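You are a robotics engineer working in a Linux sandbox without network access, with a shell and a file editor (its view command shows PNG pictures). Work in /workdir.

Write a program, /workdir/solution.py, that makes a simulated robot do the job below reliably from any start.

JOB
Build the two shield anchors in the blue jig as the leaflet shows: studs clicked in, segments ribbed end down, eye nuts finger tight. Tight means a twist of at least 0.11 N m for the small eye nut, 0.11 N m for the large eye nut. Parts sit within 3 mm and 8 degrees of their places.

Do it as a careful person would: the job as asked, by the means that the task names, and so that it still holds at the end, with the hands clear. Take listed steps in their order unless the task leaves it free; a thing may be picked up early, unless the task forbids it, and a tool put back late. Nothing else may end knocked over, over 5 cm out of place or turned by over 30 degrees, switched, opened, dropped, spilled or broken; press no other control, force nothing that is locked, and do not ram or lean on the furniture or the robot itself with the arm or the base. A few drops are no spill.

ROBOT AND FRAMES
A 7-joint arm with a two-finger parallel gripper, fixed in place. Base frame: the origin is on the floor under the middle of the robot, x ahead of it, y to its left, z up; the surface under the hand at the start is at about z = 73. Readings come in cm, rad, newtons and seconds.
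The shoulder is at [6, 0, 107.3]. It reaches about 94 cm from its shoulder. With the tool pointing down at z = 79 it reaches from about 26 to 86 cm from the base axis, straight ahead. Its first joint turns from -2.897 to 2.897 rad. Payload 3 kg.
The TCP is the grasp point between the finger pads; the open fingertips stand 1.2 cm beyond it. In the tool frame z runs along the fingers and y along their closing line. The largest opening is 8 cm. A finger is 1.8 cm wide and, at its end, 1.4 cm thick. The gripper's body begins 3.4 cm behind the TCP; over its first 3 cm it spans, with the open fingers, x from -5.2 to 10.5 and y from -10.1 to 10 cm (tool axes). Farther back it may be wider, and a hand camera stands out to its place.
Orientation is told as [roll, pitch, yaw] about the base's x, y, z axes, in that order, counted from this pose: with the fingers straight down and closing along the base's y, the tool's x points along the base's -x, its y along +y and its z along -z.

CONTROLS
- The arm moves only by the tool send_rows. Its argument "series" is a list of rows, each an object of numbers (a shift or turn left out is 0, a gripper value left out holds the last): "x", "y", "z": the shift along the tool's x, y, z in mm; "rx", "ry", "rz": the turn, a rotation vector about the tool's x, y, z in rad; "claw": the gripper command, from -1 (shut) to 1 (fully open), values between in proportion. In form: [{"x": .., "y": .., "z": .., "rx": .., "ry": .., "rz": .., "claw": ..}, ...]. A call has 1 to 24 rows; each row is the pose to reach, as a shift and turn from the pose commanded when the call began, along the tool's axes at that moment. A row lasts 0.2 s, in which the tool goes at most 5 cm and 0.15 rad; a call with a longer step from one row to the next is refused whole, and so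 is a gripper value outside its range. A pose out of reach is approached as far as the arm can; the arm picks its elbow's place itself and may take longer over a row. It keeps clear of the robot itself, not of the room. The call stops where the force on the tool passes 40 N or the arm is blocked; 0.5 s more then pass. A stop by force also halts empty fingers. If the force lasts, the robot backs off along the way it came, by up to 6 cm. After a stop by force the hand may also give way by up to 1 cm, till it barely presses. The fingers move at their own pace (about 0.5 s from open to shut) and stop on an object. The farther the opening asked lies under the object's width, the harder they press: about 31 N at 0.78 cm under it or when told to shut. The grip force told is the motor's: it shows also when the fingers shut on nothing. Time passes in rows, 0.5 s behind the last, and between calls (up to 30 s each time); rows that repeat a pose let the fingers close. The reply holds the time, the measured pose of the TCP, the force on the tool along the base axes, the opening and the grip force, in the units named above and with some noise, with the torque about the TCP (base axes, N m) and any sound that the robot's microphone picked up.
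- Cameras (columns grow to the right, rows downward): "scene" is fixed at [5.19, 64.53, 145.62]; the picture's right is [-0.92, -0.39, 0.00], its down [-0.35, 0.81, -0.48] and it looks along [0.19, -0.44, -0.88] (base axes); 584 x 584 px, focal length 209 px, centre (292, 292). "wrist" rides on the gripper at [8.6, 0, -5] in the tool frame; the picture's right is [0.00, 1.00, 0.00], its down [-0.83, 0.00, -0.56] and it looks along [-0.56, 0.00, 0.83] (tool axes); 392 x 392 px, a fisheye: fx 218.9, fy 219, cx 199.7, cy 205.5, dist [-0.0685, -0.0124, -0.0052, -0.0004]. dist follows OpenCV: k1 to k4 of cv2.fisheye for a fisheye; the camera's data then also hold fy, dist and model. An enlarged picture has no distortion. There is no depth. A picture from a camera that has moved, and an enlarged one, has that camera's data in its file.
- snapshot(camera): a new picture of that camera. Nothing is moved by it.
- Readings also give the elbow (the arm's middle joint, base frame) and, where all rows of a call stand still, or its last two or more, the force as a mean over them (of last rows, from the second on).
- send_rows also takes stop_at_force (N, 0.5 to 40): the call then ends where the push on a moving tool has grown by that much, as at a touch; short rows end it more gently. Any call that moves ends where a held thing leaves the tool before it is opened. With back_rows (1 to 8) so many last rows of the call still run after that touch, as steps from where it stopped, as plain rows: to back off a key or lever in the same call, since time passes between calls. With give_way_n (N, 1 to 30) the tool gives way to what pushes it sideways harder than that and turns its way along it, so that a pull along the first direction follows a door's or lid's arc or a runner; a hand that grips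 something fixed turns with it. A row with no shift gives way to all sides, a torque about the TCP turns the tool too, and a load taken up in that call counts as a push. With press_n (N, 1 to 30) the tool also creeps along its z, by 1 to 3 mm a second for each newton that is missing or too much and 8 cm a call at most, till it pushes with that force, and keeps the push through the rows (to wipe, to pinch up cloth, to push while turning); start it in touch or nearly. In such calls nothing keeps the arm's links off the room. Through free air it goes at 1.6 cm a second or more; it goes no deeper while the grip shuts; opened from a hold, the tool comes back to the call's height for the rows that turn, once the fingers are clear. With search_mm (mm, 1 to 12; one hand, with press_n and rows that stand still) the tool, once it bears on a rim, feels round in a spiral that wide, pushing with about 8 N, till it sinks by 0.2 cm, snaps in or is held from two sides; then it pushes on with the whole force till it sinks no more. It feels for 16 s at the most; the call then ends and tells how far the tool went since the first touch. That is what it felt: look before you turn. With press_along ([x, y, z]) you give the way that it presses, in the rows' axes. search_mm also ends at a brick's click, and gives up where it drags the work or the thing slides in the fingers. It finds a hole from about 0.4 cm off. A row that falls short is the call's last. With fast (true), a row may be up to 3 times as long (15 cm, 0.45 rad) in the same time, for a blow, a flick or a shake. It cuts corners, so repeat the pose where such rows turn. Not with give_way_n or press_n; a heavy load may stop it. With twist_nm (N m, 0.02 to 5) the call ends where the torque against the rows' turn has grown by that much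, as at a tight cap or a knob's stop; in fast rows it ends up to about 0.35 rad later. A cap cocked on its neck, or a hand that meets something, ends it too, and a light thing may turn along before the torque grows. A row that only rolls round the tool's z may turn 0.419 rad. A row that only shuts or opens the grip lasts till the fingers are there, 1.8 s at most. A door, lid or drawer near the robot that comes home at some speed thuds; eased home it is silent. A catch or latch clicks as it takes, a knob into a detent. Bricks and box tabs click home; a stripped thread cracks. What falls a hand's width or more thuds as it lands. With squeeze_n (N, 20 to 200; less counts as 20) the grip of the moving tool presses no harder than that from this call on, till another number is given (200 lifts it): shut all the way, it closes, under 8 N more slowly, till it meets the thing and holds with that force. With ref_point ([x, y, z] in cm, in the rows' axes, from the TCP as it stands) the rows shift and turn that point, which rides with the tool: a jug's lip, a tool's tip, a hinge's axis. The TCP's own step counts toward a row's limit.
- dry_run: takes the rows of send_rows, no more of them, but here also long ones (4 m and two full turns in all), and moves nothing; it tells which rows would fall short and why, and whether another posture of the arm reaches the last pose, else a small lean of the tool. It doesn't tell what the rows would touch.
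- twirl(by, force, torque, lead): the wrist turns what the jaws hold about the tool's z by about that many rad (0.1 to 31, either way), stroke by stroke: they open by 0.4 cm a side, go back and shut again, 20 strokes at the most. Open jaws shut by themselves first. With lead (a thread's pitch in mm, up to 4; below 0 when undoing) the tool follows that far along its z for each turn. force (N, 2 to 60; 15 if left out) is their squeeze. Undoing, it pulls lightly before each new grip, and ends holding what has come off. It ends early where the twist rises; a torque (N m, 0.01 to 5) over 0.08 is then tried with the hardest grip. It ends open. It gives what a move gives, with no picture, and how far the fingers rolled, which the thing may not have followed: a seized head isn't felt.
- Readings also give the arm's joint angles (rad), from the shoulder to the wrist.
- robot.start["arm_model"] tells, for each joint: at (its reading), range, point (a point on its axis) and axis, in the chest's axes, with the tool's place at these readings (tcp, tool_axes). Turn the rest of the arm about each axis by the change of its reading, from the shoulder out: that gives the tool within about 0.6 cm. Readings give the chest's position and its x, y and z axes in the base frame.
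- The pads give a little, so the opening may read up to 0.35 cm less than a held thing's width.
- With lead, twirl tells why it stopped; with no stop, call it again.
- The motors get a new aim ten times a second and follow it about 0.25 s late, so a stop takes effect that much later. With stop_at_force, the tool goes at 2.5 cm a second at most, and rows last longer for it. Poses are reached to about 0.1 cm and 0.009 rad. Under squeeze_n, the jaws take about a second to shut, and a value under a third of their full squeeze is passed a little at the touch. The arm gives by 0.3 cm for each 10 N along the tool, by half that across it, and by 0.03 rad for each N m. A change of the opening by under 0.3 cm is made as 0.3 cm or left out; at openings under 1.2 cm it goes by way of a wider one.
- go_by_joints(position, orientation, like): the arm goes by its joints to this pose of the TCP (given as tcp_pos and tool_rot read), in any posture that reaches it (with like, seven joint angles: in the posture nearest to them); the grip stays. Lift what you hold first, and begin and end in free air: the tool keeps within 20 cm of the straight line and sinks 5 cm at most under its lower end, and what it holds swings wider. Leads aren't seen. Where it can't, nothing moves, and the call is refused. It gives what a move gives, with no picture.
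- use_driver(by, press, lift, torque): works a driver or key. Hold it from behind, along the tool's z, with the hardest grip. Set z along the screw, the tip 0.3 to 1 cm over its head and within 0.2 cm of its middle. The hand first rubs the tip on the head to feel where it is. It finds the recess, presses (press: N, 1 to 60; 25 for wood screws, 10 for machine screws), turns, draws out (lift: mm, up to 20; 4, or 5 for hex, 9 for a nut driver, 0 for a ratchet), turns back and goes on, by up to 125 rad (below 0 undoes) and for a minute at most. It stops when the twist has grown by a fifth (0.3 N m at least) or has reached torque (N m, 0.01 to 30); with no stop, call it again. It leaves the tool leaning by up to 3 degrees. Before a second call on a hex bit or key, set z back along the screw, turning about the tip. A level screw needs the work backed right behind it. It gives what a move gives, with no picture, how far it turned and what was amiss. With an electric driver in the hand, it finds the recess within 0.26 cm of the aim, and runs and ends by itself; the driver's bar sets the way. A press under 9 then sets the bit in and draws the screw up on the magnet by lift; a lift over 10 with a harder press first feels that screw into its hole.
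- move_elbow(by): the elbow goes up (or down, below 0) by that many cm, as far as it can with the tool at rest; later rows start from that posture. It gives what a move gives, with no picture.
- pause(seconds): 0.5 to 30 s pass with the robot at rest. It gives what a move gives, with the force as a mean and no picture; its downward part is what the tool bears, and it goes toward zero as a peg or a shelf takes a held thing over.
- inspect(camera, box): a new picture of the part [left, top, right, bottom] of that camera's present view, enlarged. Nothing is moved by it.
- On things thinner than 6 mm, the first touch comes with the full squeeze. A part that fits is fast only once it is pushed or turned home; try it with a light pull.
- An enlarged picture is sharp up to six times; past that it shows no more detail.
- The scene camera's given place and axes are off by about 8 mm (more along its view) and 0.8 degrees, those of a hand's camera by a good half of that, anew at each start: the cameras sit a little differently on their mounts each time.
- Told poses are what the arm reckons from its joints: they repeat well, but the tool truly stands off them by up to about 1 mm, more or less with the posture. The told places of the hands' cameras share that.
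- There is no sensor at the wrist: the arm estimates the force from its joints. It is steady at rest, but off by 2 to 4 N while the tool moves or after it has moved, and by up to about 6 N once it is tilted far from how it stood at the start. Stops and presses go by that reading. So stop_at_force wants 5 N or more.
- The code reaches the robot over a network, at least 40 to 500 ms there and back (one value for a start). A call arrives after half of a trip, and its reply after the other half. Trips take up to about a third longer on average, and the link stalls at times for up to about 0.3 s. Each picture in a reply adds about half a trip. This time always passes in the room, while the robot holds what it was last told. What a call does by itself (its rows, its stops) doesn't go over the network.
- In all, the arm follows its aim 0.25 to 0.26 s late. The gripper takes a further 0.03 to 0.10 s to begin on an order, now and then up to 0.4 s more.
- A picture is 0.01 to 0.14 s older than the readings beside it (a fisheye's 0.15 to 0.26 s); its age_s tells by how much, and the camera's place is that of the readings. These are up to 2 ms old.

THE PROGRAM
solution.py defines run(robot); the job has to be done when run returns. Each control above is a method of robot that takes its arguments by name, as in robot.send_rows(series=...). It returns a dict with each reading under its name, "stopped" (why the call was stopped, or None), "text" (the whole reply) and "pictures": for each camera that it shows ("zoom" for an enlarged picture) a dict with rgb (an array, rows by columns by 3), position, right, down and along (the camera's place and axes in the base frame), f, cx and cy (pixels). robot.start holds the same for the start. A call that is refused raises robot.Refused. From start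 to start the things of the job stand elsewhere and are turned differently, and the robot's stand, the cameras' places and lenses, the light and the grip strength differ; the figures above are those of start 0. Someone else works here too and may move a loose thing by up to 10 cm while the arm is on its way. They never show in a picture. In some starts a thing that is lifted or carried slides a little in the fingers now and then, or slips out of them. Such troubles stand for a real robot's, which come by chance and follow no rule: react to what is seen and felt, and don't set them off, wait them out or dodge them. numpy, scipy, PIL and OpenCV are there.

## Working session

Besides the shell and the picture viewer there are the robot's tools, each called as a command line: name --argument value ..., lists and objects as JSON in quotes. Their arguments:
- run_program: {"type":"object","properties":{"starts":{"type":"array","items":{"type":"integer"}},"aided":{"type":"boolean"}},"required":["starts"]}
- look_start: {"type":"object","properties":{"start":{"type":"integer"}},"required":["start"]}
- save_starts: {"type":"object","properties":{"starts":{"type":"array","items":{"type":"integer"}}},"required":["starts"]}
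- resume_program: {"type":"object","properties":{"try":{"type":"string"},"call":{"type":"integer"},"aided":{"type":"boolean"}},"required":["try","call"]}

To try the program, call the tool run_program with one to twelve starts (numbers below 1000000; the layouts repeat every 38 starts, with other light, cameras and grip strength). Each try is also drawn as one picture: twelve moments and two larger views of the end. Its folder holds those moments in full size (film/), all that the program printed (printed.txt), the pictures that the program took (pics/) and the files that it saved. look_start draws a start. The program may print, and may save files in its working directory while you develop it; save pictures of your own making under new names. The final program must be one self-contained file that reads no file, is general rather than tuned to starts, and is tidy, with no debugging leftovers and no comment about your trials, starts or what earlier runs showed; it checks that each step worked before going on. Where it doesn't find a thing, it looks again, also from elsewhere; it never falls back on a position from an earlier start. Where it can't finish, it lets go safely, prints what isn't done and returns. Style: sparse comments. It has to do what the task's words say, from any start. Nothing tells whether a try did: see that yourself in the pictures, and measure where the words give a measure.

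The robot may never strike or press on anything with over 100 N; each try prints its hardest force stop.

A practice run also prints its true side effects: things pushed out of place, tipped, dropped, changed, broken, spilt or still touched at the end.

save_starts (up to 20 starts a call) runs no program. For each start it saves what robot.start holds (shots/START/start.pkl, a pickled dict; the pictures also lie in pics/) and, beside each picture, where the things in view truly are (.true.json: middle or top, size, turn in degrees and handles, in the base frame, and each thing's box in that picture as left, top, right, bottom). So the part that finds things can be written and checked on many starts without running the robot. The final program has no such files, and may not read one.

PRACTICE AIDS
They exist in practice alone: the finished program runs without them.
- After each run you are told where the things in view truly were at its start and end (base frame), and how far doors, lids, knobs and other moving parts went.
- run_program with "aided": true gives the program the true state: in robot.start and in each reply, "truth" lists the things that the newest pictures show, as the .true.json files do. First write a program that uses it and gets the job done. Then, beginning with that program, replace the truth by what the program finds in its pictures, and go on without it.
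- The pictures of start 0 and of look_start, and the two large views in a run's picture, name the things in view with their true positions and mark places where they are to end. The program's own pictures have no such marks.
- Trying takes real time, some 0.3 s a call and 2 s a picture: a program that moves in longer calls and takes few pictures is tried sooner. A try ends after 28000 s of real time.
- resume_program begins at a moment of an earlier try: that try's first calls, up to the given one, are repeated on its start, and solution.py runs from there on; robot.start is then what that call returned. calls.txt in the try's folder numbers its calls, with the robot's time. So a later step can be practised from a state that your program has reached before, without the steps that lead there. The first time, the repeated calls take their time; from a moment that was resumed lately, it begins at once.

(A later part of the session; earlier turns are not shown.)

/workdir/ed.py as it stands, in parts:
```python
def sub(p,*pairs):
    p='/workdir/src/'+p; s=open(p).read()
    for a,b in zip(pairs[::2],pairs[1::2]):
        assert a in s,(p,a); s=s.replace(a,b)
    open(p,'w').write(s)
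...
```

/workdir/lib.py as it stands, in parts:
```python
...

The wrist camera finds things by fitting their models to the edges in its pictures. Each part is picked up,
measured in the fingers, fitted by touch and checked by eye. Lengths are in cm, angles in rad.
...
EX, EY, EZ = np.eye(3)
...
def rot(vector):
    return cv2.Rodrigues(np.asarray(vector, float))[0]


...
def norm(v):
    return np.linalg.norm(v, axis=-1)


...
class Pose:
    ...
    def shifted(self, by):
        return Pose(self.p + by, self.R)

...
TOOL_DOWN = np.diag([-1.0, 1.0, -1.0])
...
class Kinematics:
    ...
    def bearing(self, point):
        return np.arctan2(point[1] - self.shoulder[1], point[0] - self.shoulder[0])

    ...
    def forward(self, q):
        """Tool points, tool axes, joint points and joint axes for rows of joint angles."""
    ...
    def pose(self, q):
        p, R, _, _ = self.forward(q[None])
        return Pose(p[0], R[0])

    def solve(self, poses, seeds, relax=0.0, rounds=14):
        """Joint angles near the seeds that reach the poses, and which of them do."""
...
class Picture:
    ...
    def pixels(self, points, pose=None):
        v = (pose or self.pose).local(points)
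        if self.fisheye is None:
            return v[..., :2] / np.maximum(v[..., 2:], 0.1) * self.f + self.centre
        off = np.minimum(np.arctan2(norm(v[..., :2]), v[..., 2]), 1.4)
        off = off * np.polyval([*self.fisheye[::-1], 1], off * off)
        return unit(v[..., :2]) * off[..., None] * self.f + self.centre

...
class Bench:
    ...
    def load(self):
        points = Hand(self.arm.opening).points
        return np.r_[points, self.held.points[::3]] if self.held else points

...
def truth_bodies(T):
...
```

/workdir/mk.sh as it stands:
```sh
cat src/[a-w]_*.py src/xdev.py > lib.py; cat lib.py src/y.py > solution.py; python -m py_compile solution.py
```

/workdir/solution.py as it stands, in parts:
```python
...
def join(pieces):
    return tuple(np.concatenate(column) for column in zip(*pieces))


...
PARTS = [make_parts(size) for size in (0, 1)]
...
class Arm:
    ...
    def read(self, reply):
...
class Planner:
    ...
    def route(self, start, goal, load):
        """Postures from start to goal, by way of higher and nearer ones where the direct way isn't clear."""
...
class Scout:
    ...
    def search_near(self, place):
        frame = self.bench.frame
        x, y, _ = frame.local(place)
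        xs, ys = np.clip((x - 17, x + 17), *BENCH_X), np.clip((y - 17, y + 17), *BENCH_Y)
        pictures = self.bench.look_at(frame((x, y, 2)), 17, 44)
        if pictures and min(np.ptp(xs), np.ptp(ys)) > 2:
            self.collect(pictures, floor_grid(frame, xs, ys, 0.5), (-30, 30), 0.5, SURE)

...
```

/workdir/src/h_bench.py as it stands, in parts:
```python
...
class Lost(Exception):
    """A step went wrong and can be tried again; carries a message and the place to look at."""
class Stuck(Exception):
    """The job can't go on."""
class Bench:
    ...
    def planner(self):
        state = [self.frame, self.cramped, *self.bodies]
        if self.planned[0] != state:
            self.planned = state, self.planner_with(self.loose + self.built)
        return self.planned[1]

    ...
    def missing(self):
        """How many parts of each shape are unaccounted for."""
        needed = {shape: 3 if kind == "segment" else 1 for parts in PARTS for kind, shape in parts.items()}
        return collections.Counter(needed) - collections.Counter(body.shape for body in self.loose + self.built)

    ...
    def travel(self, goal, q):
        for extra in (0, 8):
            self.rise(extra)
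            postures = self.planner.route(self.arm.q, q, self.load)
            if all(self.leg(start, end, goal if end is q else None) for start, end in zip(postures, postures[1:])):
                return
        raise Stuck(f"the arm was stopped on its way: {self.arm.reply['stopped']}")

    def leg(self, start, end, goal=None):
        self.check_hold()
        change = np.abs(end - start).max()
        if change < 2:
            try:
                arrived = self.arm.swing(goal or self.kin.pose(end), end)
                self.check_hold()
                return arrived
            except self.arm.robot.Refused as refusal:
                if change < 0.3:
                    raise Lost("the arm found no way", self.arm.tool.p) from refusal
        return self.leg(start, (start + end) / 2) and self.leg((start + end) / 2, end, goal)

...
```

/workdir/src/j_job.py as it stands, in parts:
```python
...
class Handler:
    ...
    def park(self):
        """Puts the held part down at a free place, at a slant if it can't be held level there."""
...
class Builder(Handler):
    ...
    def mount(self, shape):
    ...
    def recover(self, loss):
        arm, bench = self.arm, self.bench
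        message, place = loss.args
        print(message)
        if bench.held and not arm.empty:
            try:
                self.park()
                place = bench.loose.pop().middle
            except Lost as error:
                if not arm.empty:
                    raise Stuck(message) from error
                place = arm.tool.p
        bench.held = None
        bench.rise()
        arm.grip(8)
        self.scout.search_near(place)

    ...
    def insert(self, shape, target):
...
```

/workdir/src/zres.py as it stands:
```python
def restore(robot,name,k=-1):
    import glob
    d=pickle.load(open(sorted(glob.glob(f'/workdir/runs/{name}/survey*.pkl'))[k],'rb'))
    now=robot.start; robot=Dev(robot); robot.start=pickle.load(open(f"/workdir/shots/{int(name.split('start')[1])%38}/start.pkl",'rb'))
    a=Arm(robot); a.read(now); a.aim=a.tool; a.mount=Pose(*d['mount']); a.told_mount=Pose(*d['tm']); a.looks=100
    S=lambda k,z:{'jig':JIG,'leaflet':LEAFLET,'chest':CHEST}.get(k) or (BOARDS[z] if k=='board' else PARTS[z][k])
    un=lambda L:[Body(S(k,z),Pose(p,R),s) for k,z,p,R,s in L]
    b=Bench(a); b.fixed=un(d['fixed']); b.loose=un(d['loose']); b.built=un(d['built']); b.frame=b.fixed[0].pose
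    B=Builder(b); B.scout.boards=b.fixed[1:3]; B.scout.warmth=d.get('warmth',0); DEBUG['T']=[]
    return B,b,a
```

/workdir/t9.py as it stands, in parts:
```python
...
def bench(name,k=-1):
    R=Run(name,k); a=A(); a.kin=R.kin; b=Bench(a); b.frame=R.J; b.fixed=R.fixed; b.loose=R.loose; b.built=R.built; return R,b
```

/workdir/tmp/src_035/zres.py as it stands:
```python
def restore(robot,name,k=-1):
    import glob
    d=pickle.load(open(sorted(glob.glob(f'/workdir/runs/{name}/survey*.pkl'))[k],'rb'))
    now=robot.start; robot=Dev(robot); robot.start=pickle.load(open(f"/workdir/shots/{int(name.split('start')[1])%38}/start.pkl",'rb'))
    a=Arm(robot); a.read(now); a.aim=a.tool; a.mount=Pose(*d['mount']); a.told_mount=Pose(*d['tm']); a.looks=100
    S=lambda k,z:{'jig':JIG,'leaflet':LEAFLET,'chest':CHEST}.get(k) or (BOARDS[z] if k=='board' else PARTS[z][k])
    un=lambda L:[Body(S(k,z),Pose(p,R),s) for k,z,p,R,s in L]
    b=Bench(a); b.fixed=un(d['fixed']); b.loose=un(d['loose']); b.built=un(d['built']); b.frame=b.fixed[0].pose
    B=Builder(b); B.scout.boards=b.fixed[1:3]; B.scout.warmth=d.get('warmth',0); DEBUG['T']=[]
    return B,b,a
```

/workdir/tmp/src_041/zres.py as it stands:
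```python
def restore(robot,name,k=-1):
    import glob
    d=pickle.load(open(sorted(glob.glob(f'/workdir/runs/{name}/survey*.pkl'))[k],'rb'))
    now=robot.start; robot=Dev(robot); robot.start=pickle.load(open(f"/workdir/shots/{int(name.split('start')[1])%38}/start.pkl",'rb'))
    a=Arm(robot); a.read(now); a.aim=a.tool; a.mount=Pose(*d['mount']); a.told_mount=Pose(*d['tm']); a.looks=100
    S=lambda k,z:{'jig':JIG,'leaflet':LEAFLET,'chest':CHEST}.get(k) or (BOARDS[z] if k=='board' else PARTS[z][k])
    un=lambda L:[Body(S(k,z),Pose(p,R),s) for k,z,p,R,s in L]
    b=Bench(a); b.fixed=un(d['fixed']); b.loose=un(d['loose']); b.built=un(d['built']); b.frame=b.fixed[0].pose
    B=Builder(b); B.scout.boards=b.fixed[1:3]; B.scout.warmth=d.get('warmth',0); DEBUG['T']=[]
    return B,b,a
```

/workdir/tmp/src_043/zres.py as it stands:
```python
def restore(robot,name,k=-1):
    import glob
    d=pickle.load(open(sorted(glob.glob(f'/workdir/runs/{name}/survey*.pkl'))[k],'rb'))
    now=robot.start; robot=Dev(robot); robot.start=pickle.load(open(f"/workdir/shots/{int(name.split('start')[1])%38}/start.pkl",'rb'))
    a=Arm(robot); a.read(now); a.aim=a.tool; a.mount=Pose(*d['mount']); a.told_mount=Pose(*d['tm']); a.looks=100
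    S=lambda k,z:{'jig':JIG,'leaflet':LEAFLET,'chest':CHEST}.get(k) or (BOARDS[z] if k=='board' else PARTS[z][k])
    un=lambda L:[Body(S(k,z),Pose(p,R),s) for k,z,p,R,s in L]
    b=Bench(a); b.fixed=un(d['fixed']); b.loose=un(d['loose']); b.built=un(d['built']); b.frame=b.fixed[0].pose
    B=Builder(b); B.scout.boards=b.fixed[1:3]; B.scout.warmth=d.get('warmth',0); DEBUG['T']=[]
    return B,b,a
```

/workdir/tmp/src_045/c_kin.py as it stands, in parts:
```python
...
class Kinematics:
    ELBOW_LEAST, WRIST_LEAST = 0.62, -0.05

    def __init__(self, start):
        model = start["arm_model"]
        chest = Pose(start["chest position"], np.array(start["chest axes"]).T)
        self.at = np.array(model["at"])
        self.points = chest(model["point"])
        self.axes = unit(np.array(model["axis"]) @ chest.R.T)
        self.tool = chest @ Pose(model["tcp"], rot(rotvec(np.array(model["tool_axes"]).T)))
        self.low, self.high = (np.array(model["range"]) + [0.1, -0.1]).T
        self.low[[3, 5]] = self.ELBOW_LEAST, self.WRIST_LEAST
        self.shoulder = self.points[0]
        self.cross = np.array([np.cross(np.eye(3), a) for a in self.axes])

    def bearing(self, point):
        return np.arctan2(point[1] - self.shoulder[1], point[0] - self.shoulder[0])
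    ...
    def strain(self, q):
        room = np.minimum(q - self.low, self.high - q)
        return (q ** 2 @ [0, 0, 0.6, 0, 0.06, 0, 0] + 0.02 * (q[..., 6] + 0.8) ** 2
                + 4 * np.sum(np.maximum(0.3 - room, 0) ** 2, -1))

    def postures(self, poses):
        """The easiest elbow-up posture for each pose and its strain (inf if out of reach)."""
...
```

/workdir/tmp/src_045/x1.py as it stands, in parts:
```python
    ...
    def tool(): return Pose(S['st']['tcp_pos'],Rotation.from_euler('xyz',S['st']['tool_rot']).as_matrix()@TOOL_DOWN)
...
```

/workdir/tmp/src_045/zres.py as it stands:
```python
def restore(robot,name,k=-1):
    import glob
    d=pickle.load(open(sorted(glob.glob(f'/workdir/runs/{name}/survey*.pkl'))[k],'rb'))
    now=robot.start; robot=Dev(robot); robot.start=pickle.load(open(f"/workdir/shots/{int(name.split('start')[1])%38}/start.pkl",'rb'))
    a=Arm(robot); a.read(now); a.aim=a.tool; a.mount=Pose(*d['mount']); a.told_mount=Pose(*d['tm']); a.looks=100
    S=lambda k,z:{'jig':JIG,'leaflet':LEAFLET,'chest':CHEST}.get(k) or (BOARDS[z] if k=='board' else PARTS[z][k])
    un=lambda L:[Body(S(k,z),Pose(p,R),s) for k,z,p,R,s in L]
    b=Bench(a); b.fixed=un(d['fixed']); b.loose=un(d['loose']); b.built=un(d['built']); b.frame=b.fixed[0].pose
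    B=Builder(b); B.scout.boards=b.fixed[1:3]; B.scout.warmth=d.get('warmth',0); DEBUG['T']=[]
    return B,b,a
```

resume_program --try "045_start211" --call 476

```text
start 211: the program ran to its end; ended at 729 s after 67 calls; force stops 0; side effects: sh seg large0 is still touched; picture: runs/050_start211/film.png
truly, at the start (base frame, cm): small shield segment middle [4.0, 76.5, 77.6], turned -43.0 degrees; small shield segment middle [7.6, 73.1, 77.6], turned -43.0 degrees; small shield segment middle [11.3, 69.7, 77.6], turned -43.0 degrees; small spring band middle [21.3, 44.6, 73.5], turned -81.0 degrees; small shield ferrule middle [-3.8, 59.3, 74.5], turned -109.0 degrees; small shield washer middle [9.9, 60.0, 74.8], turned -43.0 degrees; large shield segment middle [35.4, 62.6, 77.3], turned -116.0 degrees; large shield segment middle [48.1, 30.6, 78.2], turned 86.0 degrees; large shield segment middle [62.1, 19.9, 77.3], turned 63.0 degrees; large spring band middle [71.8, 37.4, 73.5], turned -178.0 degrees; large shield ferrule middle [46.4, 53.1, 73.6], turned -130.0 degrees; large shield washer middle [52.5, 22.5, 74.8], turned -44.0 degrees; small cone stud middle [15.7, 65.6, 79.3], turned -43.0 degrees; small eye nut middle [28.7, 73.0, 74.2], turned 154.0 degrees; large cone stud middle [58.5, 27.9, 80.1], turned -44.0 degrees; large eye nut middle [47.1, 17.4, 75.4], turned -33.0 degrees
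truly, at the end (base frame, cm): small shield segment middle [28.4, 56.7, 79.7], turned -45.0 degrees; small shield segment middle [27.8, 54.9, 79.7], turned -165.0 degrees; small shield segment middle [26.4, 56.2, 79.7], turned 75.0 degrees; small spring band middle [21.3, 44.6, 73.5], turned -81.0 degrees; small shield washer middle [9.9, 60.0, 74.8], turned -43.0 degrees; large shield segment middle [9.7, 62.8, 100.5], turned -97.0 degrees; large shield segment middle [37.1, 45.5, 80.3], turned -165.0 degrees; large shield segment middle [37.6, 47.5, 80.3], turned -45.0 degrees; large spring band middle [71.8, 37.4, 73.5], turned -178.0 degrees; large shield ferrule middle [46.4, 53.1, 73.6], turned -130.0 degrees; large shield washer middle [52.5, 22.5, 74.8], turned -44.0 degrees; small cone stud middle [27.6, 55.9, 79.8], turned -46.0 degrees; small eye nut middle [53.8, 46.7, 74.2], turned -1.0 degrees; large cone stud middle [36.8, 46.7, 80.6], turned -16.0 degrees; large eye nut middle [47.1, 17.4, 75.4], turned -33.0 degrees; small shield parts board middle [4.7, 64.7, 74.3], turned -43.0 degrees
[]
the arm found no way
EXC the arm found no way
[44] collect: missing [] cpu 7 settles 8 wrong [] [('small eye nut', 0.84, [53.8, 46.8, 74.2], 106), ('large segment', 0.81, [39.6, 59.7, 73.7], 93)]
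[44] pick large segment [-0.7 11.2  0.7] cost 8.4 open 4.8 low 0 lean 3
[47]   review 0.57 0.66 [ 0.03 -0.   -0.02] 
[49]   review 0.56 0.67 [0.   0.01 0.05] 
[53]   review 0.67 0.68 [-0.02  0.02  0.01] 
[58]   held w2.73 0.67 (wide 0.68) [-0.03  0.01 -0.01] [-0. -0. -0.] 
[58]   SETDOWN
[60]   REFUSED {'position': [3.16, 64.02, 106.63], 'orientation': [-2.35, 1.57, 0.8], 'like': [2.06, 0.65, -0.13, 1.55, -1.28, 1.83, -0.92]} it found no way there; nothing moved
[62]   REFUSED {'position': [3.16, 64.02, 106.63], 'orientation': [-2.35, 1.57, 0.8], 'like': [2.06, 0.65, -0.13, 1.55, -1.28, 1.83, -0.92]} it found no way there; nothing moved
[64]   REFUSED {'position': [3.16, 64.02, 106.63], 'orientation': [-2.35, 1.57, 0.8], 'like': [2.06, 0.65, -0.13, 1.55, -1.28, 1.83, -0.92]} it found no way there; nothing moved
[66]   REFUSED {'position': [3.16, 64.02, 106.63], 'orientation': [-2.35, 1.57, 0.8], 'like': [2.06, 0.65, -0.13, 1.55, -1.28, 1.83, -0.92]} it found no way there; nothing moved
[66] RECOVER the arm found no way
[66]   SETDOWN
[67]   REFUSED {'position': [1.93, 65.01, 96.63], 'orientation': [-2.36, 1.57, 0.78], 'like': [2.05, 0.86, -0.11, 1.44, -1.24, 1.82, -0.82]} it found no way there; nothing moved
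```

```bash
cd /workdir; cat lib.py > solution.py; cat >> solution.py <<'EOF'
def run(robot):
    s=robot.start
    st=pickle.load(open(f"/workdir/shots/{211%38}/start.pkl",'rb'))
    kin=Kinematics(st)
    q=np.array(s['joint angles']); P=kin.pose(q)
    def go(g,seed,tag='',like=True):
        qq,ok=kin.solve([g],[seed]); qq=qq[0]
        ang=Rotation.from_matrix(g.R@TOOL_DOWN).as_euler('xyz')
        try:
            r=robot.go_by_joints(position=g.p.tolist(),orientation=ang.tolist(),**(dict(like=qq.tolist()) if like else {})); 
            if g is not P: print(tag,'ok',g.p.round(1),ok,ang.round(2),r['stopped'],np.round(r['joint angles'],2))
            return True
        except robot.Refused as e: print(tag,'REF',g.p.round(1),ok,ang.round(3),qq.round(2),e); return False
    G=Pose([3.16, 64.02, 106.63],Rotation.from_euler('xyz',[-2.35, 1.57, 0.8]).as_matrix()@TOOL_DOWN); Q=np.array([2.06, 0.65, -0.13, 1.55, -1.28, 1.83, -0.92])
    def t(g,seed=Q,tag='',**k):
        if go(g,seed,tag,**k): go(P,q)
    t(G,tag='same')
    t(G,tag='nolike',like=False)
    t(G.shifted(12*EZ),tag='up')
    for a in (-0.1,-0.3,-0.6,0.2):
        R=rot(a*EZ); t(Pose(kin.shoulder+R@(G.p-kin.shoulder),R@G.R),Q+a*np.eye(7)[0],f'swing{a}')
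    for a in (0.003,0.01,0.03,0.1,-0.003,-0.01,-0.03,-0.1):
        t(G@Pose((0,0,0),rot(a*EY)),tag=f'pitch{a}')
EOF
```

```text
(no output)
```

resume_program --try "045_start211" --call 494

```text
start 211: the program ran to its end; ended at 695 s after 19 calls; force stops 0; side effects: sh seg large0 is still touched; picture: runs/051_start211/film.png
truly, at the start (base frame, cm): small shield segment middle [4.0, 76.5, 77.6], turned -43.0 degrees; small shield segment middle [7.6, 73.1, 77.6], turned -43.0 degrees; small shield segment middle [11.3, 69.7, 77.6], turned -43.0 degrees; small spring band middle [21.3, 44.6, 73.5], turned -81.0 degrees; small shield ferrule middle [-3.8, 59.3, 74.5], turned -109.0 degrees; small shield washer middle [9.9, 60.0, 74.8], turned -43.0 degrees; large shield segment middle [35.4, 62.6, 77.3], turned -116.0 degrees; large shield segment middle [48.1, 30.6, 78.2], turned 86.0 degrees; large shield segment middle [62.1, 19.9, 77.3], turned 63.0 degrees; large spring band middle [71.8, 37.4, 73.5], turned -178.0 degrees; large shield ferrule middle [46.4, 53.1, 73.6], turned -130.0 degrees; large shield washer middle [52.5, 22.5, 74.8], turned -44.0 degrees; small cone stud middle [15.7, 65.6, 79.3], turned -43.0 degrees; small eye nut middle [28.7, 73.0, 74.2], turned 154.0 degrees; large cone stud middle [58.5, 27.9, 80.1], turned -44.0 degrees; large eye nut middle [47.1, 17.4, 75.4], turned -33.0 degrees
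truly, at the end (base frame, cm): small shield segment middle [28.4, 56.7, 79.7], turned -45.0 degrees; small shield segment middle [27.8, 54.9, 79.7], turned -165.0 degrees; small shield segment middle [26.4, 56.2, 79.7], turned 75.0 degrees; small spring band middle [21.3, 44.6, 73.5], turned -81.0 degrees; small shield washer middle [9.9, 60.0, 74.8], turned -43.0 degrees; large shield segment middle [9.8, 62.8, 100.6], turned -97.0 degrees; large shield segment middle [37.1, 45.5, 80.3], turned -165.0 degrees; large shield segment middle [37.6, 47.5, 80.3], turned -45.0 degrees; large spring band middle [71.8, 37.4, 73.5], turned -178.0 degrees; large shield ferrule middle [46.4, 53.1, 73.6], turned -130.0 degrees; large shield washer middle [52.5, 22.5, 74.8], turned -44.0 degrees; small cone stud middle [27.6, 55.9, 79.8], turned -46.0 degrees; small eye nut middle [53.8, 46.7, 74.2], turned -1.0 degrees; large cone stud middle [36.8, 46.7, 80.6], turned -16.0 degrees; large eye nut middle [47.1, 17.4, 75.4], turned -33.0 degrees; small shield parts board middle [4.7, 64.7, 74.3], turned -43.0 degrees
same REF [  3.2  64.  106.6] [ True] [-2.35  1.57  0.8 ] [ 2.06  0.64 -0.13  1.55 -1.28  1.83 -0.92] it found no way there; nothing moved
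nolike ok [  3.2  64.  106.6] [ True] [-2.35  1.57  0.8 ] None [ 1.56  0.72  0.55  1.54 -1.61  2.11 -0.9 ]
up REF [  3.2  64.  118.6] [ True] [-2.35  1.57  0.8 ] [ 2.08  0.5  -0.15  1.51 -1.35  1.88 -1.12] it found no way there; nothing moved
swing-0.1 ok [  9.6  64.  106.6] [ True] [-2.35  1.57  0.7 ] None [ 1.94  0.65 -0.11  1.55 -1.29  1.84 -0.92]
swing-0.3 ok [ 22.2  62.  106.6] [ True] [-2.35  1.57  0.5 ] None [ 1.75  0.65 -0.11  1.55 -1.29  1.84 -0.92]
swing-0.6 ok [ 39.8  54.5 106.6] [ True] [-2.35  1.57  0.2 ] None [ 1.45  0.65 -0.12  1.55 -1.29  1.83 -0.92]
swing0.2 REF [ -9.5  62.2 106.6] [ True] [-2.35  1.57  1.  ] [ 2.26  0.64 -0.13  1.55 -1.28  1.83 -0.92] it found no way there; nothing moved
pitch0.003 REF [  3.2  64.  106.6] [ True] [-2.984  1.567  0.166] [ 2.06  0.65 -0.13  1.55 -1.28  1.83 -0.92] it found no way there; nothing moved
pitch0.01 REF [  3.2  64.  106.6] [ True] [-3.088  1.56   0.062] [ 2.06  0.65 -0.13  1.55 -1.29  1.84 -0.92] it found no way there; nothing moved
pitch0.03 REF [  3.2  64.  106.6] [ True] [-3.123  1.54   0.027] [ 2.07  0.66 -0.14  1.55 -1.3   1.85 -0.92] it found no way there; nothing moved
pitch0.1 REF [  3.2  64.  106.6] [ True] [-3.136  1.47   0.014] [ 2.09  0.68 -0.15  1.55 -1.34  1.88 -0.92] it found no way there; nothing moved
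pitch-0.003 REF [  3.2  64.  106.6] [ True] [-0.228  1.568  2.922] [ 2.06  0.64 -0.13  1.56 -1.28  1.83 -0.92] it found no way there; nothing moved
pitch-0.01 REF [  3.2  64.  106.6] [ True] [-0.06   1.561  3.09 ] [ 2.06  0.64 -0.13  1.56 -1.28  1.83 -0.92] it found no way there; nothing moved
pitch-0.03 REF [  3.2  64.  106.6] [ True] [-0.019  1.541  3.131] [ 2.05  0.63 -0.12  1.56 -1.27  1.82 -0.92] it found no way there; nothing moved
pitch-0.1 REF [  3.2  64.  106.6] [ True] [-0.006  1.471 -3.139] [ 2.04  0.61 -0.11  1.56 -1.23  1.78 -0.93] it found no way there; nothing moved
```

View /workdir/runs/047_start211/pics/547_scene.png

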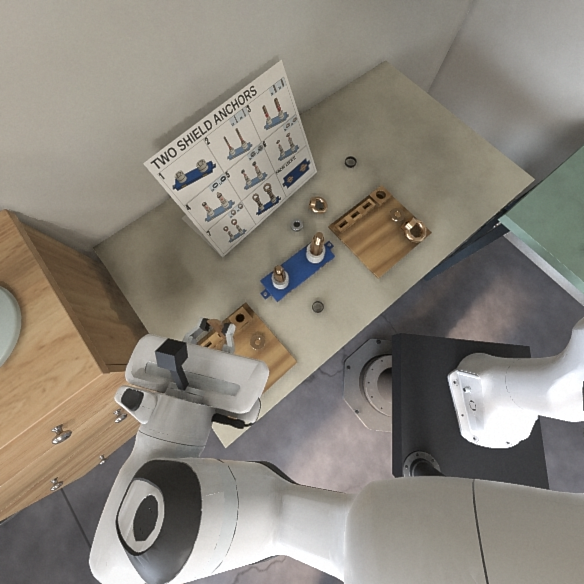

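```bash
cd /workdir; cat runs/047_start211/pics/547_scene.json; echo; python - <<'EOF'
import glob,re,numpy as np
out=[]
for f in sorted(glob.glob('runs/04[0-6]*/texts.txt')+glob.glob('runs/03[5-9]*/texts.txt')):
    Q=np.array([eval(l.split(': ')[1]) for l in open(f) if l.startswith('joint angles')])
    if len(Q): out.append((Q[:,0].max(),Q[:,0].min(),f.split('/')[1]))
out.sort(); print(out[-14:]); print(sorted(o[1] for o in out)[:10])
EOF
```

```text
{"position": [5.29, 50.03, 145.53], "right": [0.1085, -0.9941, 0.0], "down": [-0.9553, -0.1043, -0.2768], "along": [0.2751, 0.03, -0.9609], "f": 256.9, "cx": 292.0, "cy": 292.0, "age_s": 0.065}
[(np.float64(1.78), np.float64(-0.469), '039_start30'), (np.float64(1.785), np.float64(0.084), '046_start211'), (np.float64(1.819), np.float64(-0.082), '044_start170'), (np.float64(1.82), np.float64(-0.136), '043_start20'), (np.float64(1.878), np.float64(0.002), '041_start122'), (np.float64(1.979), np.float64(-0.403), '044_start176'), (np.float64(1.995), np.float64(-0.311), '039_start21'), (np.float64(2.025), np.float64(-0.461), '043_start19'), (np.float64(2.039), np.float64(-0.077), '044_start160'), (np.float64(2.124), np.float64(-0.024), '039_start35'), (np.float64(2.15), np.float64(-0.04), '043_start6'), (np.float64(2.234), np.float64(-0.543), '044_start168'), (np.float64(2.257), np.float64(-0.005), '043_start15'), (np.float64(2.524), np.float64(-0.082), '044_start178')]
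[np.float64(-1.096), np.float64(-1.073), np.float64(-1.073), np.float64(-0.848), np.float64(-0.752), np.float64(-0.681), np.float64(-0.543), np.float64(-0.513), np.float64(-0.469), np.float64(-0.461)]
```

```bash
cd /workdir; export OMP_NUM_THREADS=1; python - <<'EOF'
import pickle,numpy as np,cv2
from lib import *
ims=[]
for k in range(38):
    s=pickle.load(open(f'shots/{k}/start.pkl','rb')); d=s['pictures']['scene']; p=Picture(d)
    import json,glob
    T=json.load(open(glob.glob(f'shots/{k}/pics/*scene.true.json')[0])); T=T if isinstance(T,list) else T.get('things',T)
    B=truth_bodies(T); kin=Kinematics(s)
    print(k,np.round(d['position']),'bearings',round(min(kin.bearing(b.middle) for b in B),2),round(max(kin.bearing(b.middle) for b in B),2),end=' | ' if k%2==0 else '\n')
    if k in (0,3,6,8,15,16,19,21,26,30,35,37):
        # top view at z=74 around the base
        xs,ys=np.meshgrid(np.linspace(40,-40,320),np.linspace(40,-40,320),indexing='ij')
        P=np.stack([xs,ys,0*xs+74],-1).reshape(-1,3); u=p.pixels(P).reshape(320,320,2).astype('f4')
        im=cv2.remap(d['rgb'][...,::-1].copy(),u[...,0],u[...,1],cv2.INTER_LINEAR)
        cv2.circle(im,(int((40-16.7)*4),int((40+14.3)*4)),4,(0,0,255),1); cv2.putText(im,str(k),(5,20),0,.7,(0,255,255),2); ims.append(im)
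cv2.imwrite('tmp/m.png',np.vstack([np.hstack(ims[i:i+4]) for i in (0,4,8)]))
EOF
```

```text
0 [  5.  65. 146.] bearings 0.43 1.71 | 1 [ 22. -64. 130.] bearings -0.11 1.22
2 [  6.  50. 130.] bearings -0.12 1.11 | 3 [  6.  50. 130.] bearings -0.1 1.31
4 [ 40.  65. 146.] bearings 0.15 1.31 | 5 [  6.  50. 130.] bearings -0.08 1.44
6 [ 22. -64. 146.] bearings 0.19 1.28 | 7 [ 40. -49. 130.] bearings -0.12 1.26
8 [ 22. -49. 146.] bearings 0.26 1.56 | 9 [  5.  64. 130.] bearings 0.16 1.29
10 [ 40. -49. 130.] bearings 0.02 1.16 | 11 [ 40. -64. 146.] bearings 0.19 1.46
12 [ 40.  65. 146.] bearings 0.29 1.59 | 13 [  5.  49. 130.] bearings -0.95 0.47
14 [  6.  65. 146.] bearings -0.12 1.3 | 15 [ 22.  65. 130.] bearings 0.16 1.37
16 [ 22.  64. 130.] bearings 0.07 1.46 | 17 [ 22. -49. 146.] bearings 0.12 1.3
18 [  6.  50. 130.] bearings 0.1 1.24 | 19 [ 40. -49. 146.] bearings 0.11 1.58
20 [ 22. -49. 130.] bearings 0.24 1.36 | 21 [ 22. -49. 146.] bearings 0.34 1.74
22 [ 22. -64. 146.] bearings 0.04 1.24 | 23 [ 22. -49. 130.] bearings -0.12 1.28
24 [ 40. -64. 130.] bearings -0.06 1.12 | 25 [ 22.  50. 146.] bearings 0.0 1.06
26 [ 22.  65. 130.] bearings 0.13 1.15 | 27 [ 40. -64. 146.] bearings 0.1 1.33
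28 [ 40. -49. 146.] bearings 0.14 1.37 | 29 [ 22. -49. 146.] bearings 0.09 1.31
30 [ 40. -64. 146.] bearings -0.1 1.21 | 31 [ 40.  65. 146.] bearings 0.36 1.51
32 [ 40. -49. 146.] bearings 0.17 1.54 | 33 [ 22. -64. 130.] bearings -0.09 1.29
34 [ 40. -64. 146.] bearings 0.22 1.43 | 35 [  6.  50. 130.] bearings 0.23 1.49
36 [ 40. -49. 146.] bearings 0.11 1.52 | 37 [ 40.  64. 130.] bearings -0.13 1.21
```

View /workdir/tmp/m.png

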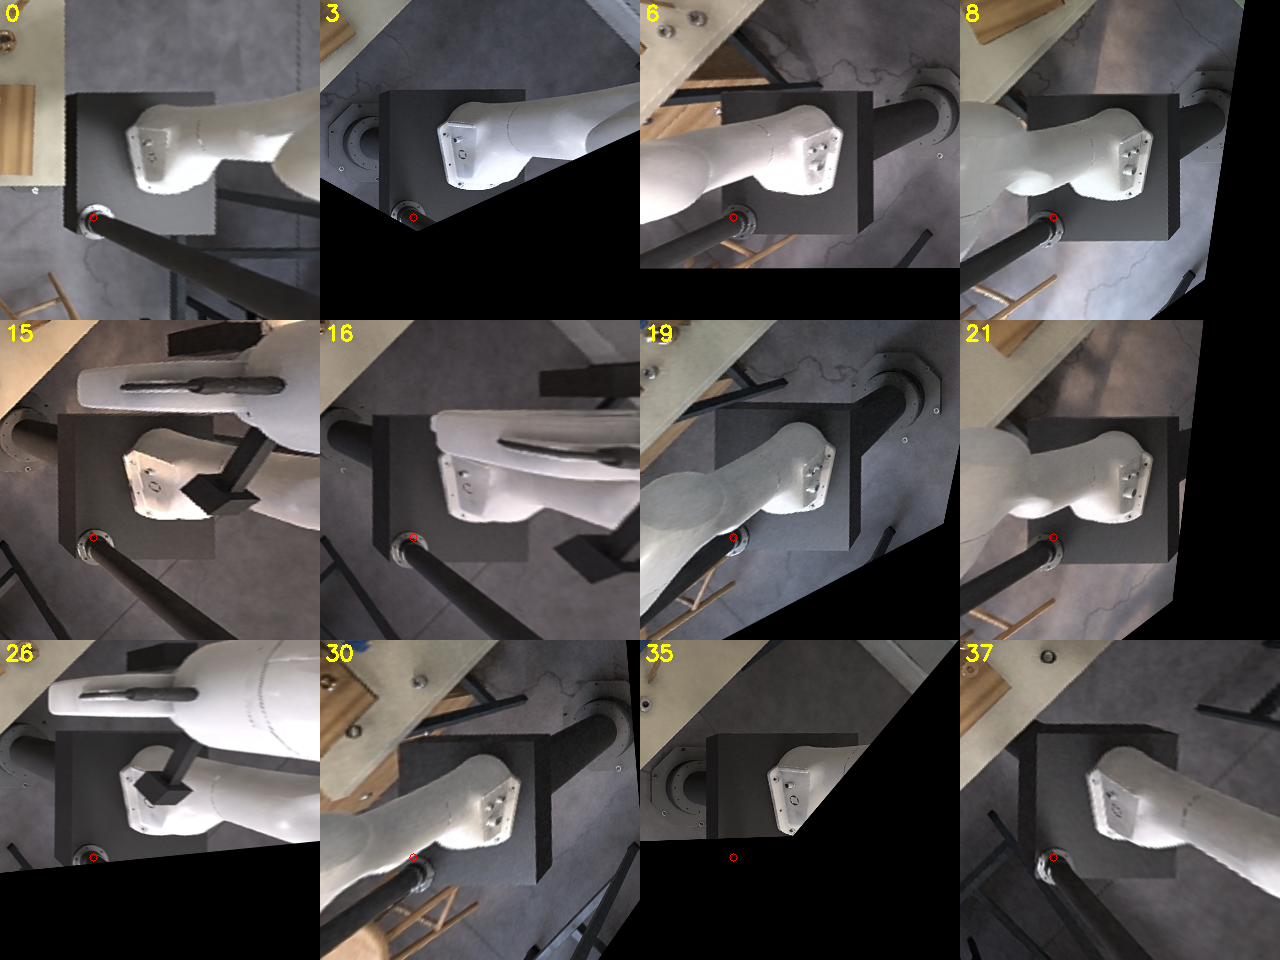

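```bash
cd /workdir; export OMP_NUM_THREADS=1; python - <<'EOF'
import pickle,numpy as np,glob
from lib import *
kin=Kinematics(pickle.load(open('shots/21/start.pkl','rb')))
def gap(q):
    j=kin.forward(np.array(q,float))[2][:,:,:2]
    pts=np.concatenate([j[:,3:4]+np.linspace(0,1,9)[:,None]*(j[:,k:k+1]-j[:,3:4]) for k in (0,5)],1)
    return norm(pts-(-16,16.5)).min(1), norm(j[:,3]-(-16,16.5))
print(gap([[2.06,0.64,-0.13,1.55,-1.28,1.83,-0.92],[2.008,0.618,-0.084,1.562,-1.129,1.752,-0.97],[1.94,0.65,-0.11,1.55,-1.29,1.84,-0.92],[2.08,0.5,-0.15,1.51,-1.35,1.88,-1.12],[2.05,0.86,-0.11,1.44,-1.24,1.82,-0.82],[2.04,0.61,-0.11,1.56,-1.23,1.78,-0.93]]))
out=[]
for f in sorted(glob.glob('runs/04[0-6]*/texts.txt')+glob.glob('runs/03[5-9]*/texts.txt')):
    Q=np.array([eval(l.split(': ')[1]) for l in open(f) if l.startswith('joint angles')])
    if len(Q):
        g,e=gap(Q); k=g.argmin(); out.append((round(float(g[k]),1),round(float(e.min()),1),f.split('/')[1],Q[k].round(2).tolist(),int((g<15).sum())))
out.sort()
for o in out[:24]: print(o)
EOF
```

```text
(array([12.779, 13.69 , 15.413, 12.748, 12.769, 13.101]), array([12.779, 13.69 , 15.675, 12.748, 13.623, 13.101]))
(9.4, 9.4, '044_start165', [-0.55, -0.86, -0.01, 2.81, -0.01, 1.18, -0.01], 5)
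(10.1, 10.1, '036_start51', [-0.79, -0.84, -0.03, 2.81, -0.02, 1.17, -0.78], 2)
(10.1, 10.1, '038_start51', [-0.79, -0.84, -0.03, 2.81, -0.02, 1.17, -0.79], 2)
(12.7, 13.9, '044_start160', [2.04, 0.94, -0.06, 1.32, -1.24, 1.88, -0.82], 10)
(13.4, 13.4, '044_start178', [2.4, 0.49, -1.08, 2.3, -0.34, 0.52, 1.7], 3)
(13.5, 14.7, '039_start21', [1.99, 1.14, -0.02, 1.21, -1.08, 1.65, -0.73], 8)
(14.7, 15.1, '043_start6', [2.15, 0.78, -0.77, 2.32, 2.52, 0.08, -1.42], 4)
(15.9, 15.9, '041_start122', [1.88, 0.44, 0.03, 1.86, -0.02, 0.84, 0.59], 0)
(16.0, 20.0, '043_start11', [1.69, 0.01, 0.19, 2.47, -0.0, 0.66, 0.58], 0)
(16.0, 20.4, '038_start11', [1.65, 0.01, 0.23, 2.47, 0.0, 0.66, 0.58], 0)
(16.1, 16.1, '043_start15', [2.14, 0.47, -0.71, 2.28, 0.32, 0.27, 0.11], 0)
(16.4, 16.4, '039_start35', [2.03, 0.51, -0.47, 2.38, -0.16, 0.33, 1.8], 0)
(17.1, 18.0, '039_start30', [1.78, -0.28, 0.04, 2.79, 0.01, 0.63, 1.3], 0)
(17.2, 18.8, '043_start19', [1.83, 0.86, -0.01, 1.43, -1.0, 2.11, -0.7], 0)
(17.3, 19.0, '046_start211', [1.78, -0.07, 0.03, 2.15, 0.0, 1.06, 0.69], 0)
(17.7, 19.5, '044_start170', [1.82, 0.98, -0.04, 1.22, -1.05, 2.12, -0.82], 0)
(17.7, 20.6, '038_start17', [1.49, -0.04, 0.3, 2.56, 0.02, 0.62, 0.59], 0)
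(17.7, 20.6, '043_start33', [1.71, -0.1, 0.08, 2.6, 0.01, 0.64, 1.27], 0)
(17.9, 17.9, '039_start37', [-0.08, -0.67, -0.01, 2.7, -0.01, 1.11, -0.77], 0)
(17.9, 20.0, '041_start114', [1.73, -0.74, 0.04, 2.56, 0.18, 1.02, -0.45], 0)
(17.9, 20.6, '043_start17', [1.61, -0.03, 0.18, 2.55, 0.02, 0.62, 0.59], 0)
(18.0, 18.0, '043_start14', [0.02, -0.75, -0.01, 2.79, -0.01, 1.1, -0.77], 0)
(18.1, 18.1, '038_start14', [0.02, -0.75, -0.01, 2.79, -0.01, 1.1, -0.76], 0)
(18.1, 18.1, '041_start144', [-0.07, -0.66, -0.01, 2.72, -0.0, 1.09, -0.77], 0)
```

```bash
cd /workdir; export OMP_NUM_THREADS=1; python - <<'EOF'
import pickle,numpy as np,cv2
from lib import *
ims=[]
for k in range(38):
    s=pickle.load(open(f'shots/{k}/start.pkl','rb')); d=s['pictures']['scene']; p=Picture(d)
    if k not in (0,3,6,8,15,16,19,21,26,30,35,37):
        xs,ys=np.meshgrid(np.linspace(40,-40,160),np.linspace(40,-40,160),indexing='ij')
        P=np.stack([xs,ys,0*xs+74],-1).reshape(-1,3); u=p.pixels(P).reshape(160,160,2).astype('f4')
        im=cv2.remap(d['rgb'][...,::-1].copy(),u[...,0],u[...,1],cv2.INTER_LINEAR)
        cv2.circle(im,(int((40-16.5)*2),int((40+16)*2)),3,(0,0,255),1); cv2.putText(im,str(k),(5,20),0,.6,(0,255,255),2); ims.append(im)
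ims+=[0*ims[0]]*2
cv2.imwrite('tmp/m.png',np.vstack([np.hstack(ims[i:i+7]) for i in range(0,28,7)]))
EOF
grep -n "strain(" src/*.py
```

```text
src/c_kin.py:68:    def strain(self, q):
src/c_kin.py:79:        strain = np.where(ok & (np.abs(q[:, 2]) < 0.9), self.strain(q), np.inf).reshape(len(poses), -1)
src/g_plan.py:147:        total = np.where(ok & self.links_clear(q), costs[indices] + (strain + self.kin.strain(q_hover)) / 2, np.inf)
```

View /workdir/tmp/m.png

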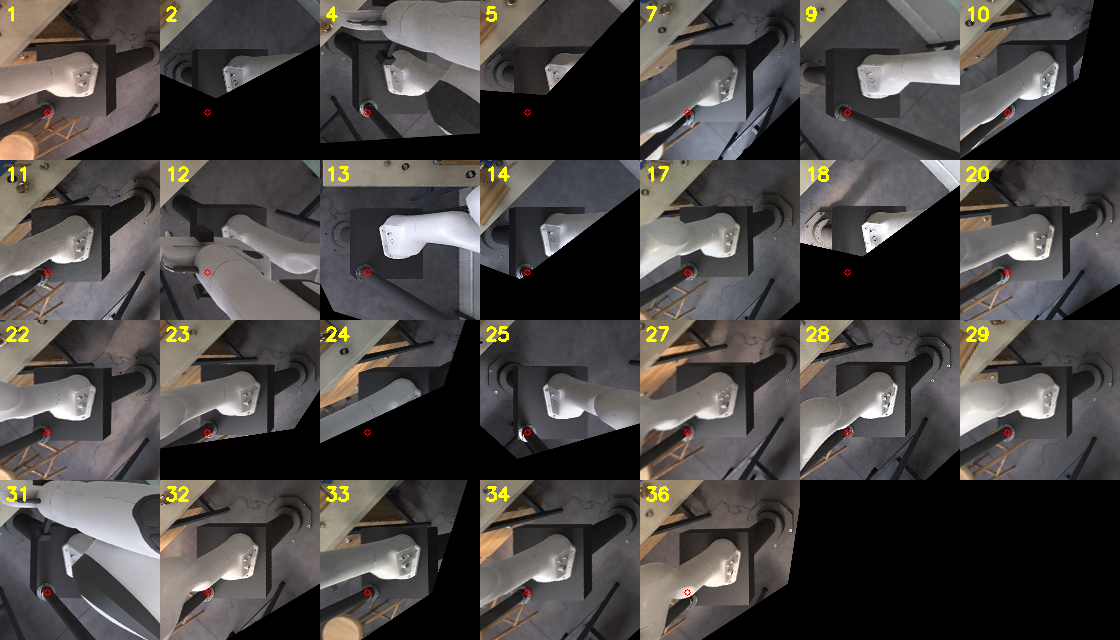

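```bash
cd /workdir; export OMP_NUM_THREADS=1; cp -r src tmp/src_046; cat > tmp/e.py <<'EOF'
import sys; sys.path.insert(0,'/workdir')
from ed import *
sub('src/c_kin.py','''    ELBOW_LEAST, WRIST_LEAST = 0.62, -0.05
''','''    ELBOW_LEAST, WRIST_LEAST = 0.62, -0.05
    MAST = (-16, 16.5)  # the camera mast on the robot's stand
''','''        self.cross = np.array([np.cross(np.eye(3), a) for a in self.axes])
''','''        self.cross = np.array([np.cross(np.eye(3), a) for a in self.axes])
        self.refused = []
''','''        room = np.minimum(q - self.low, self.high - q)
        return (q ** 2 @ [0, 0, 0.6, 0, 0.06, 0, 0] + 0.02 * (q[..., 6] + 0.8) ** 2
                + 4 * np.sum(np.maximum(0.3 - room, 0) ** 2, -1))
''','''        """How awkward each posture is: twisted, near a joint's end, near the mast or like a refused one."""
        room = np.minimum(q - self.low, self.high - q)
        joints = self.forward(q)[2][..., :2]
        gap = norm(np.linspace(joints[:, [0, 5]], joints[:, [3]], 9) - self.MAST).min((0, 2))
        return (q ** 2 @ [0, 0, 0.6, 0, 0.06, 0, 0] + 0.02 * (q[:, 6] + 0.8) ** 2
                + 4 * np.sum(np.maximum(0.3 - room, 0) ** 2, -1) + 0.5 * np.maximum(17 - gap, 0) ** 2
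                + sum(6.0 * (norm(q - old) < 0.5) for old in self.refused))
''')
sub('src/h_bench.py','''            postures = self.planner.route(self.arm.q, q, self.load)
            if all(self.leg(start, end, goal if end is q else None) for start, end in zip(postures, postures[1:])):
                return
''','''            route = self.planner.route(self.arm.q, q, self.load)
            try:
                if all(self.leg(start, end, goal if end is q else None) for start, end in zip(route, route[1:])):
                    return
            except self.arm.robot.Refused as refusal:
                self.kin.refused.append(q)
                raise Lost("the arm found no way", self.arm.tool.p) from refusal
''','''            except self.arm.robot.Refused as refusal:
                if change < 0.3:
                    raise Lost("the arm found no way", self.arm.tool.p) from refusal
''','''            except self.arm.robot.Refused:
                if change < 0.3:
                    raise
''')
sub('src/j_job.py','''        if bench.held and not arm.empty:
            try:
                self.park()
                place = bench.loose.pop().middle
            except Lost as error:
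                if not arm.empty:
                    raise Stuck(message) from error
                place = arm.tool.p
''','''        for attempt in itertools.count():
            if not bench.held or arm.empty:
                break
            if attempt == 4:
                raise Stuck(message)
            try:
                self.park()
                place = bench.loose.pop().middle
            except Lost:
                place = arm.tool.p
''')
EOF
python tmp/e.py; ./mk.sh; cat src/zres.py >> solution.py; cat >> solution.py <<'EOF'
def run(robot):
    B,b,a=restore(robot,'046_start211',8)
    seg=PARTS[1]['segment']; nut=PARTS[0]['eye nut']
    b.loose=[x for x in b.loose if x.shape not in (seg,nut)]
    B.scout.search_near(np.array([46,53,75.]))
    print([k.name for k in b.missing()])
    try: B.mount(seg)
    except Exception as e: print('EXC',e)
    print(''.join(l[:170]+'\n' for l in open('log.txt').read().split('\n') if 'review' not in l)[-2500:])
EOF
```

```text
Traceback (most recent call last):
  File "/workdir/tmp/e.py", line 3, in <module>
    sub('src/c_kin.py','''    ELBOW_LEAST, WRIST_LEAST = 0.62, -0.05
    ~~~^^^^^^^^^^^^^^^^^^^^^^^^^^^^^^^^^^^^^^^^^^^^^^^^^^^^^^^^^^^^^
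  File "/workdir/ed.py", line 2, in sub
    p='/workdir/src/'+p; s=open(p).read()
                           ~~~~^^^
FileNotFoundError: [Errno 2] No such file or directory: '/workdir/src/src/c_kin.py'
```

resume_program --try "045_start211" --call 476

```text
start 211: the program ran to its end; ended at 733 s after 71 calls; force stops 0; side effects: sh seg large0 is still touched; picture: runs/052_start211/film.png
truly, at the start (base frame, cm): small shield segment middle [4.0, 76.5, 77.6], turned -43.0 degrees; small shield segment middle [7.6, 73.1, 77.6], turned -43.0 degrees; small shield segment middle [11.3, 69.7, 77.6], turned -43.0 degrees; small spring band middle [21.3, 44.6, 73.5], turned -81.0 degrees; small shield ferrule middle [-3.8, 59.3, 74.5], turned -109.0 degrees; small shield washer middle [9.9, 60.0, 74.8], turned -43.0 degrees; large shield segment middle [35.4, 62.6, 77.3], turned -116.0 degrees; large shield segment middle [48.1, 30.6, 78.2], turned 86.0 degrees; large shield segment middle [62.1, 19.9, 77.3], turned 63.0 degrees; large spring band middle [71.8, 37.4, 73.5], turned -178.0 degrees; large shield ferrule middle [46.4, 53.1, 73.6], turned -130.0 degrees; large shield washer middle [52.5, 22.5, 74.8], turned -44.0 degrees; small cone stud middle [15.7, 65.6, 79.3], turned -43.0 degrees; small eye nut middle [28.7, 73.0, 74.2], turned 154.0 degrees; large cone stud middle [58.5, 27.9, 80.1], turned -44.0 degrees; large eye nut middle [47.1, 17.4, 75.4], turned -33.0 degrees
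truly, at the end (base frame, cm): small shield segment middle [28.4, 56.7, 79.7], turned -45.0 degrees; small shield segment middle [27.8, 54.9, 79.7], turned -165.0 degrees; small shield segment middle [26.4, 56.2, 79.7], turned 75.0 degrees; small spring band middle [21.3, 44.6, 73.5], turned -81.0 degrees; small shield washer middle [9.9, 60.0, 74.8], turned -43.0 degrees; large shield segment middle [9.8, 62.7, 100.5], turned -97.0 degrees; large shield segment middle [37.1, 45.5, 80.3], turned -165.0 degrees; large shield segment middle [37.6, 47.5, 80.3], turned -45.0 degrees; large spring band middle [71.8, 37.4, 73.5], turned -178.0 degrees; large shield ferrule middle [46.4, 53.1, 73.6], turned -130.0 degrees; large shield washer middle [52.5, 22.5, 74.8], turned -44.0 degrees; small cone stud middle [27.6, 55.9, 79.8], turned -46.0 degrees; small eye nut middle [53.8, 46.7, 74.2], turned -1.0 degrees; large cone stud middle [36.8, 46.7, 80.6], turned -16.0 degrees; large eye nut middle [47.1, 17.4, 75.4], turned -33.0 degrees; small shield parts board middle [4.7, 64.7, 74.3], turned -43.0 degrees
[]
the arm found no way
EXC the arm found no way
[48] collect: missing [] cpu 7 settles 6 wrong [] [('large segment', 0.81, [39.6, 59.8, 73.7], 93), ('small eye nut', 0.82, [53.8, 46.8, 74.2], 105)]
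[48] pick large segment [-0.8 11.3  0.7] cost 8.5 open 4.8 low 0 lean 4
[62]   held w2.73 0.68 (wide 0.68) [-0.02 -0.01 -0.01] [-0. -0.  0.] 
[62]   SETDOWN
[64]   REFUSED {'position': [3.06, 64.02, 106.61], 'orientation': [2.62, 1.56, -0.52], 'like': [2.07, 0.65, -0.13, 1.54, -1.28, 1.84, -0.93]} it found no way there; nothi
[66]   REFUSED {'position': [3.06, 64.02, 106.61], 'orientation': [2.62, 1.56, -0.52], 'like': [2.07, 0.65, -0.13, 1.54, -1.28, 1.84, -0.93]} it found no way there; nothi
[68]   REFUSED {'position': [3.06, 64.02, 106.61], 'orientation': [2.62, 1.56, -0.52], 'like': [2.07, 0.65, -0.13, 1.54, -1.28, 1.84, -0.93]} it found no way there; nothi
[70]   REFUSED {'position': [3.06, 64.02, 106.61], 'orientation': [2.62, 1.56, -0.52], 'like': [2.07, 0.65, -0.13, 1.54, -1.28, 1.84, -0.93]} it found no way there; nothi
[70] RECOVER the arm found no way
[70]   SETDOWN
[71]   REFUSED {'position': [1.82, 65.01, 96.6], 'orientation': [2.61, 1.56, -0.53], 'like': [2.05, 0.87, -0.11, 1.43, -1.24, 1.82, -0.83]} it found no way there; nothing
```

```bash
cd /workdir; export OMP_NUM_THREADS=1; tail -9 solution.py > tmp/tail.py; sed -i "s#sub('src/#sub('#" tmp/e.py; python tmp/e.py && ./mk.sh && cat src/zres.py tmp/tail.py >> solution.py; tail -10 solution.py; grep -n MAST solution.py
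```

```text
    return B,b,a
def run(robot):
    B,b,a=restore(robot,'046_start211',8)
    seg=PARTS[1]['segment']; nut=PARTS[0]['eye nut']
    b.loose=[x for x in b.loose if x.shape not in (seg,nut)]
    B.scout.search_near(np.array([46,53,75.]))
    print([k.name for k in b.missing()])
    try: B.mount(seg)
    except Exception as e: print('EXC',e)
    print(''.join(l[:170]+'\n' for l in open('log.txt').read().split('\n') if 'review' not in l)[-2500:])
434:    MAST = (-16, 16.5)  # the camera mast on the robot's stand
493:        gap = norm(np.linspace(joints[:, [0, 5]], joints[:, [3]], 9) - self.MAST).min((0, 2))
```

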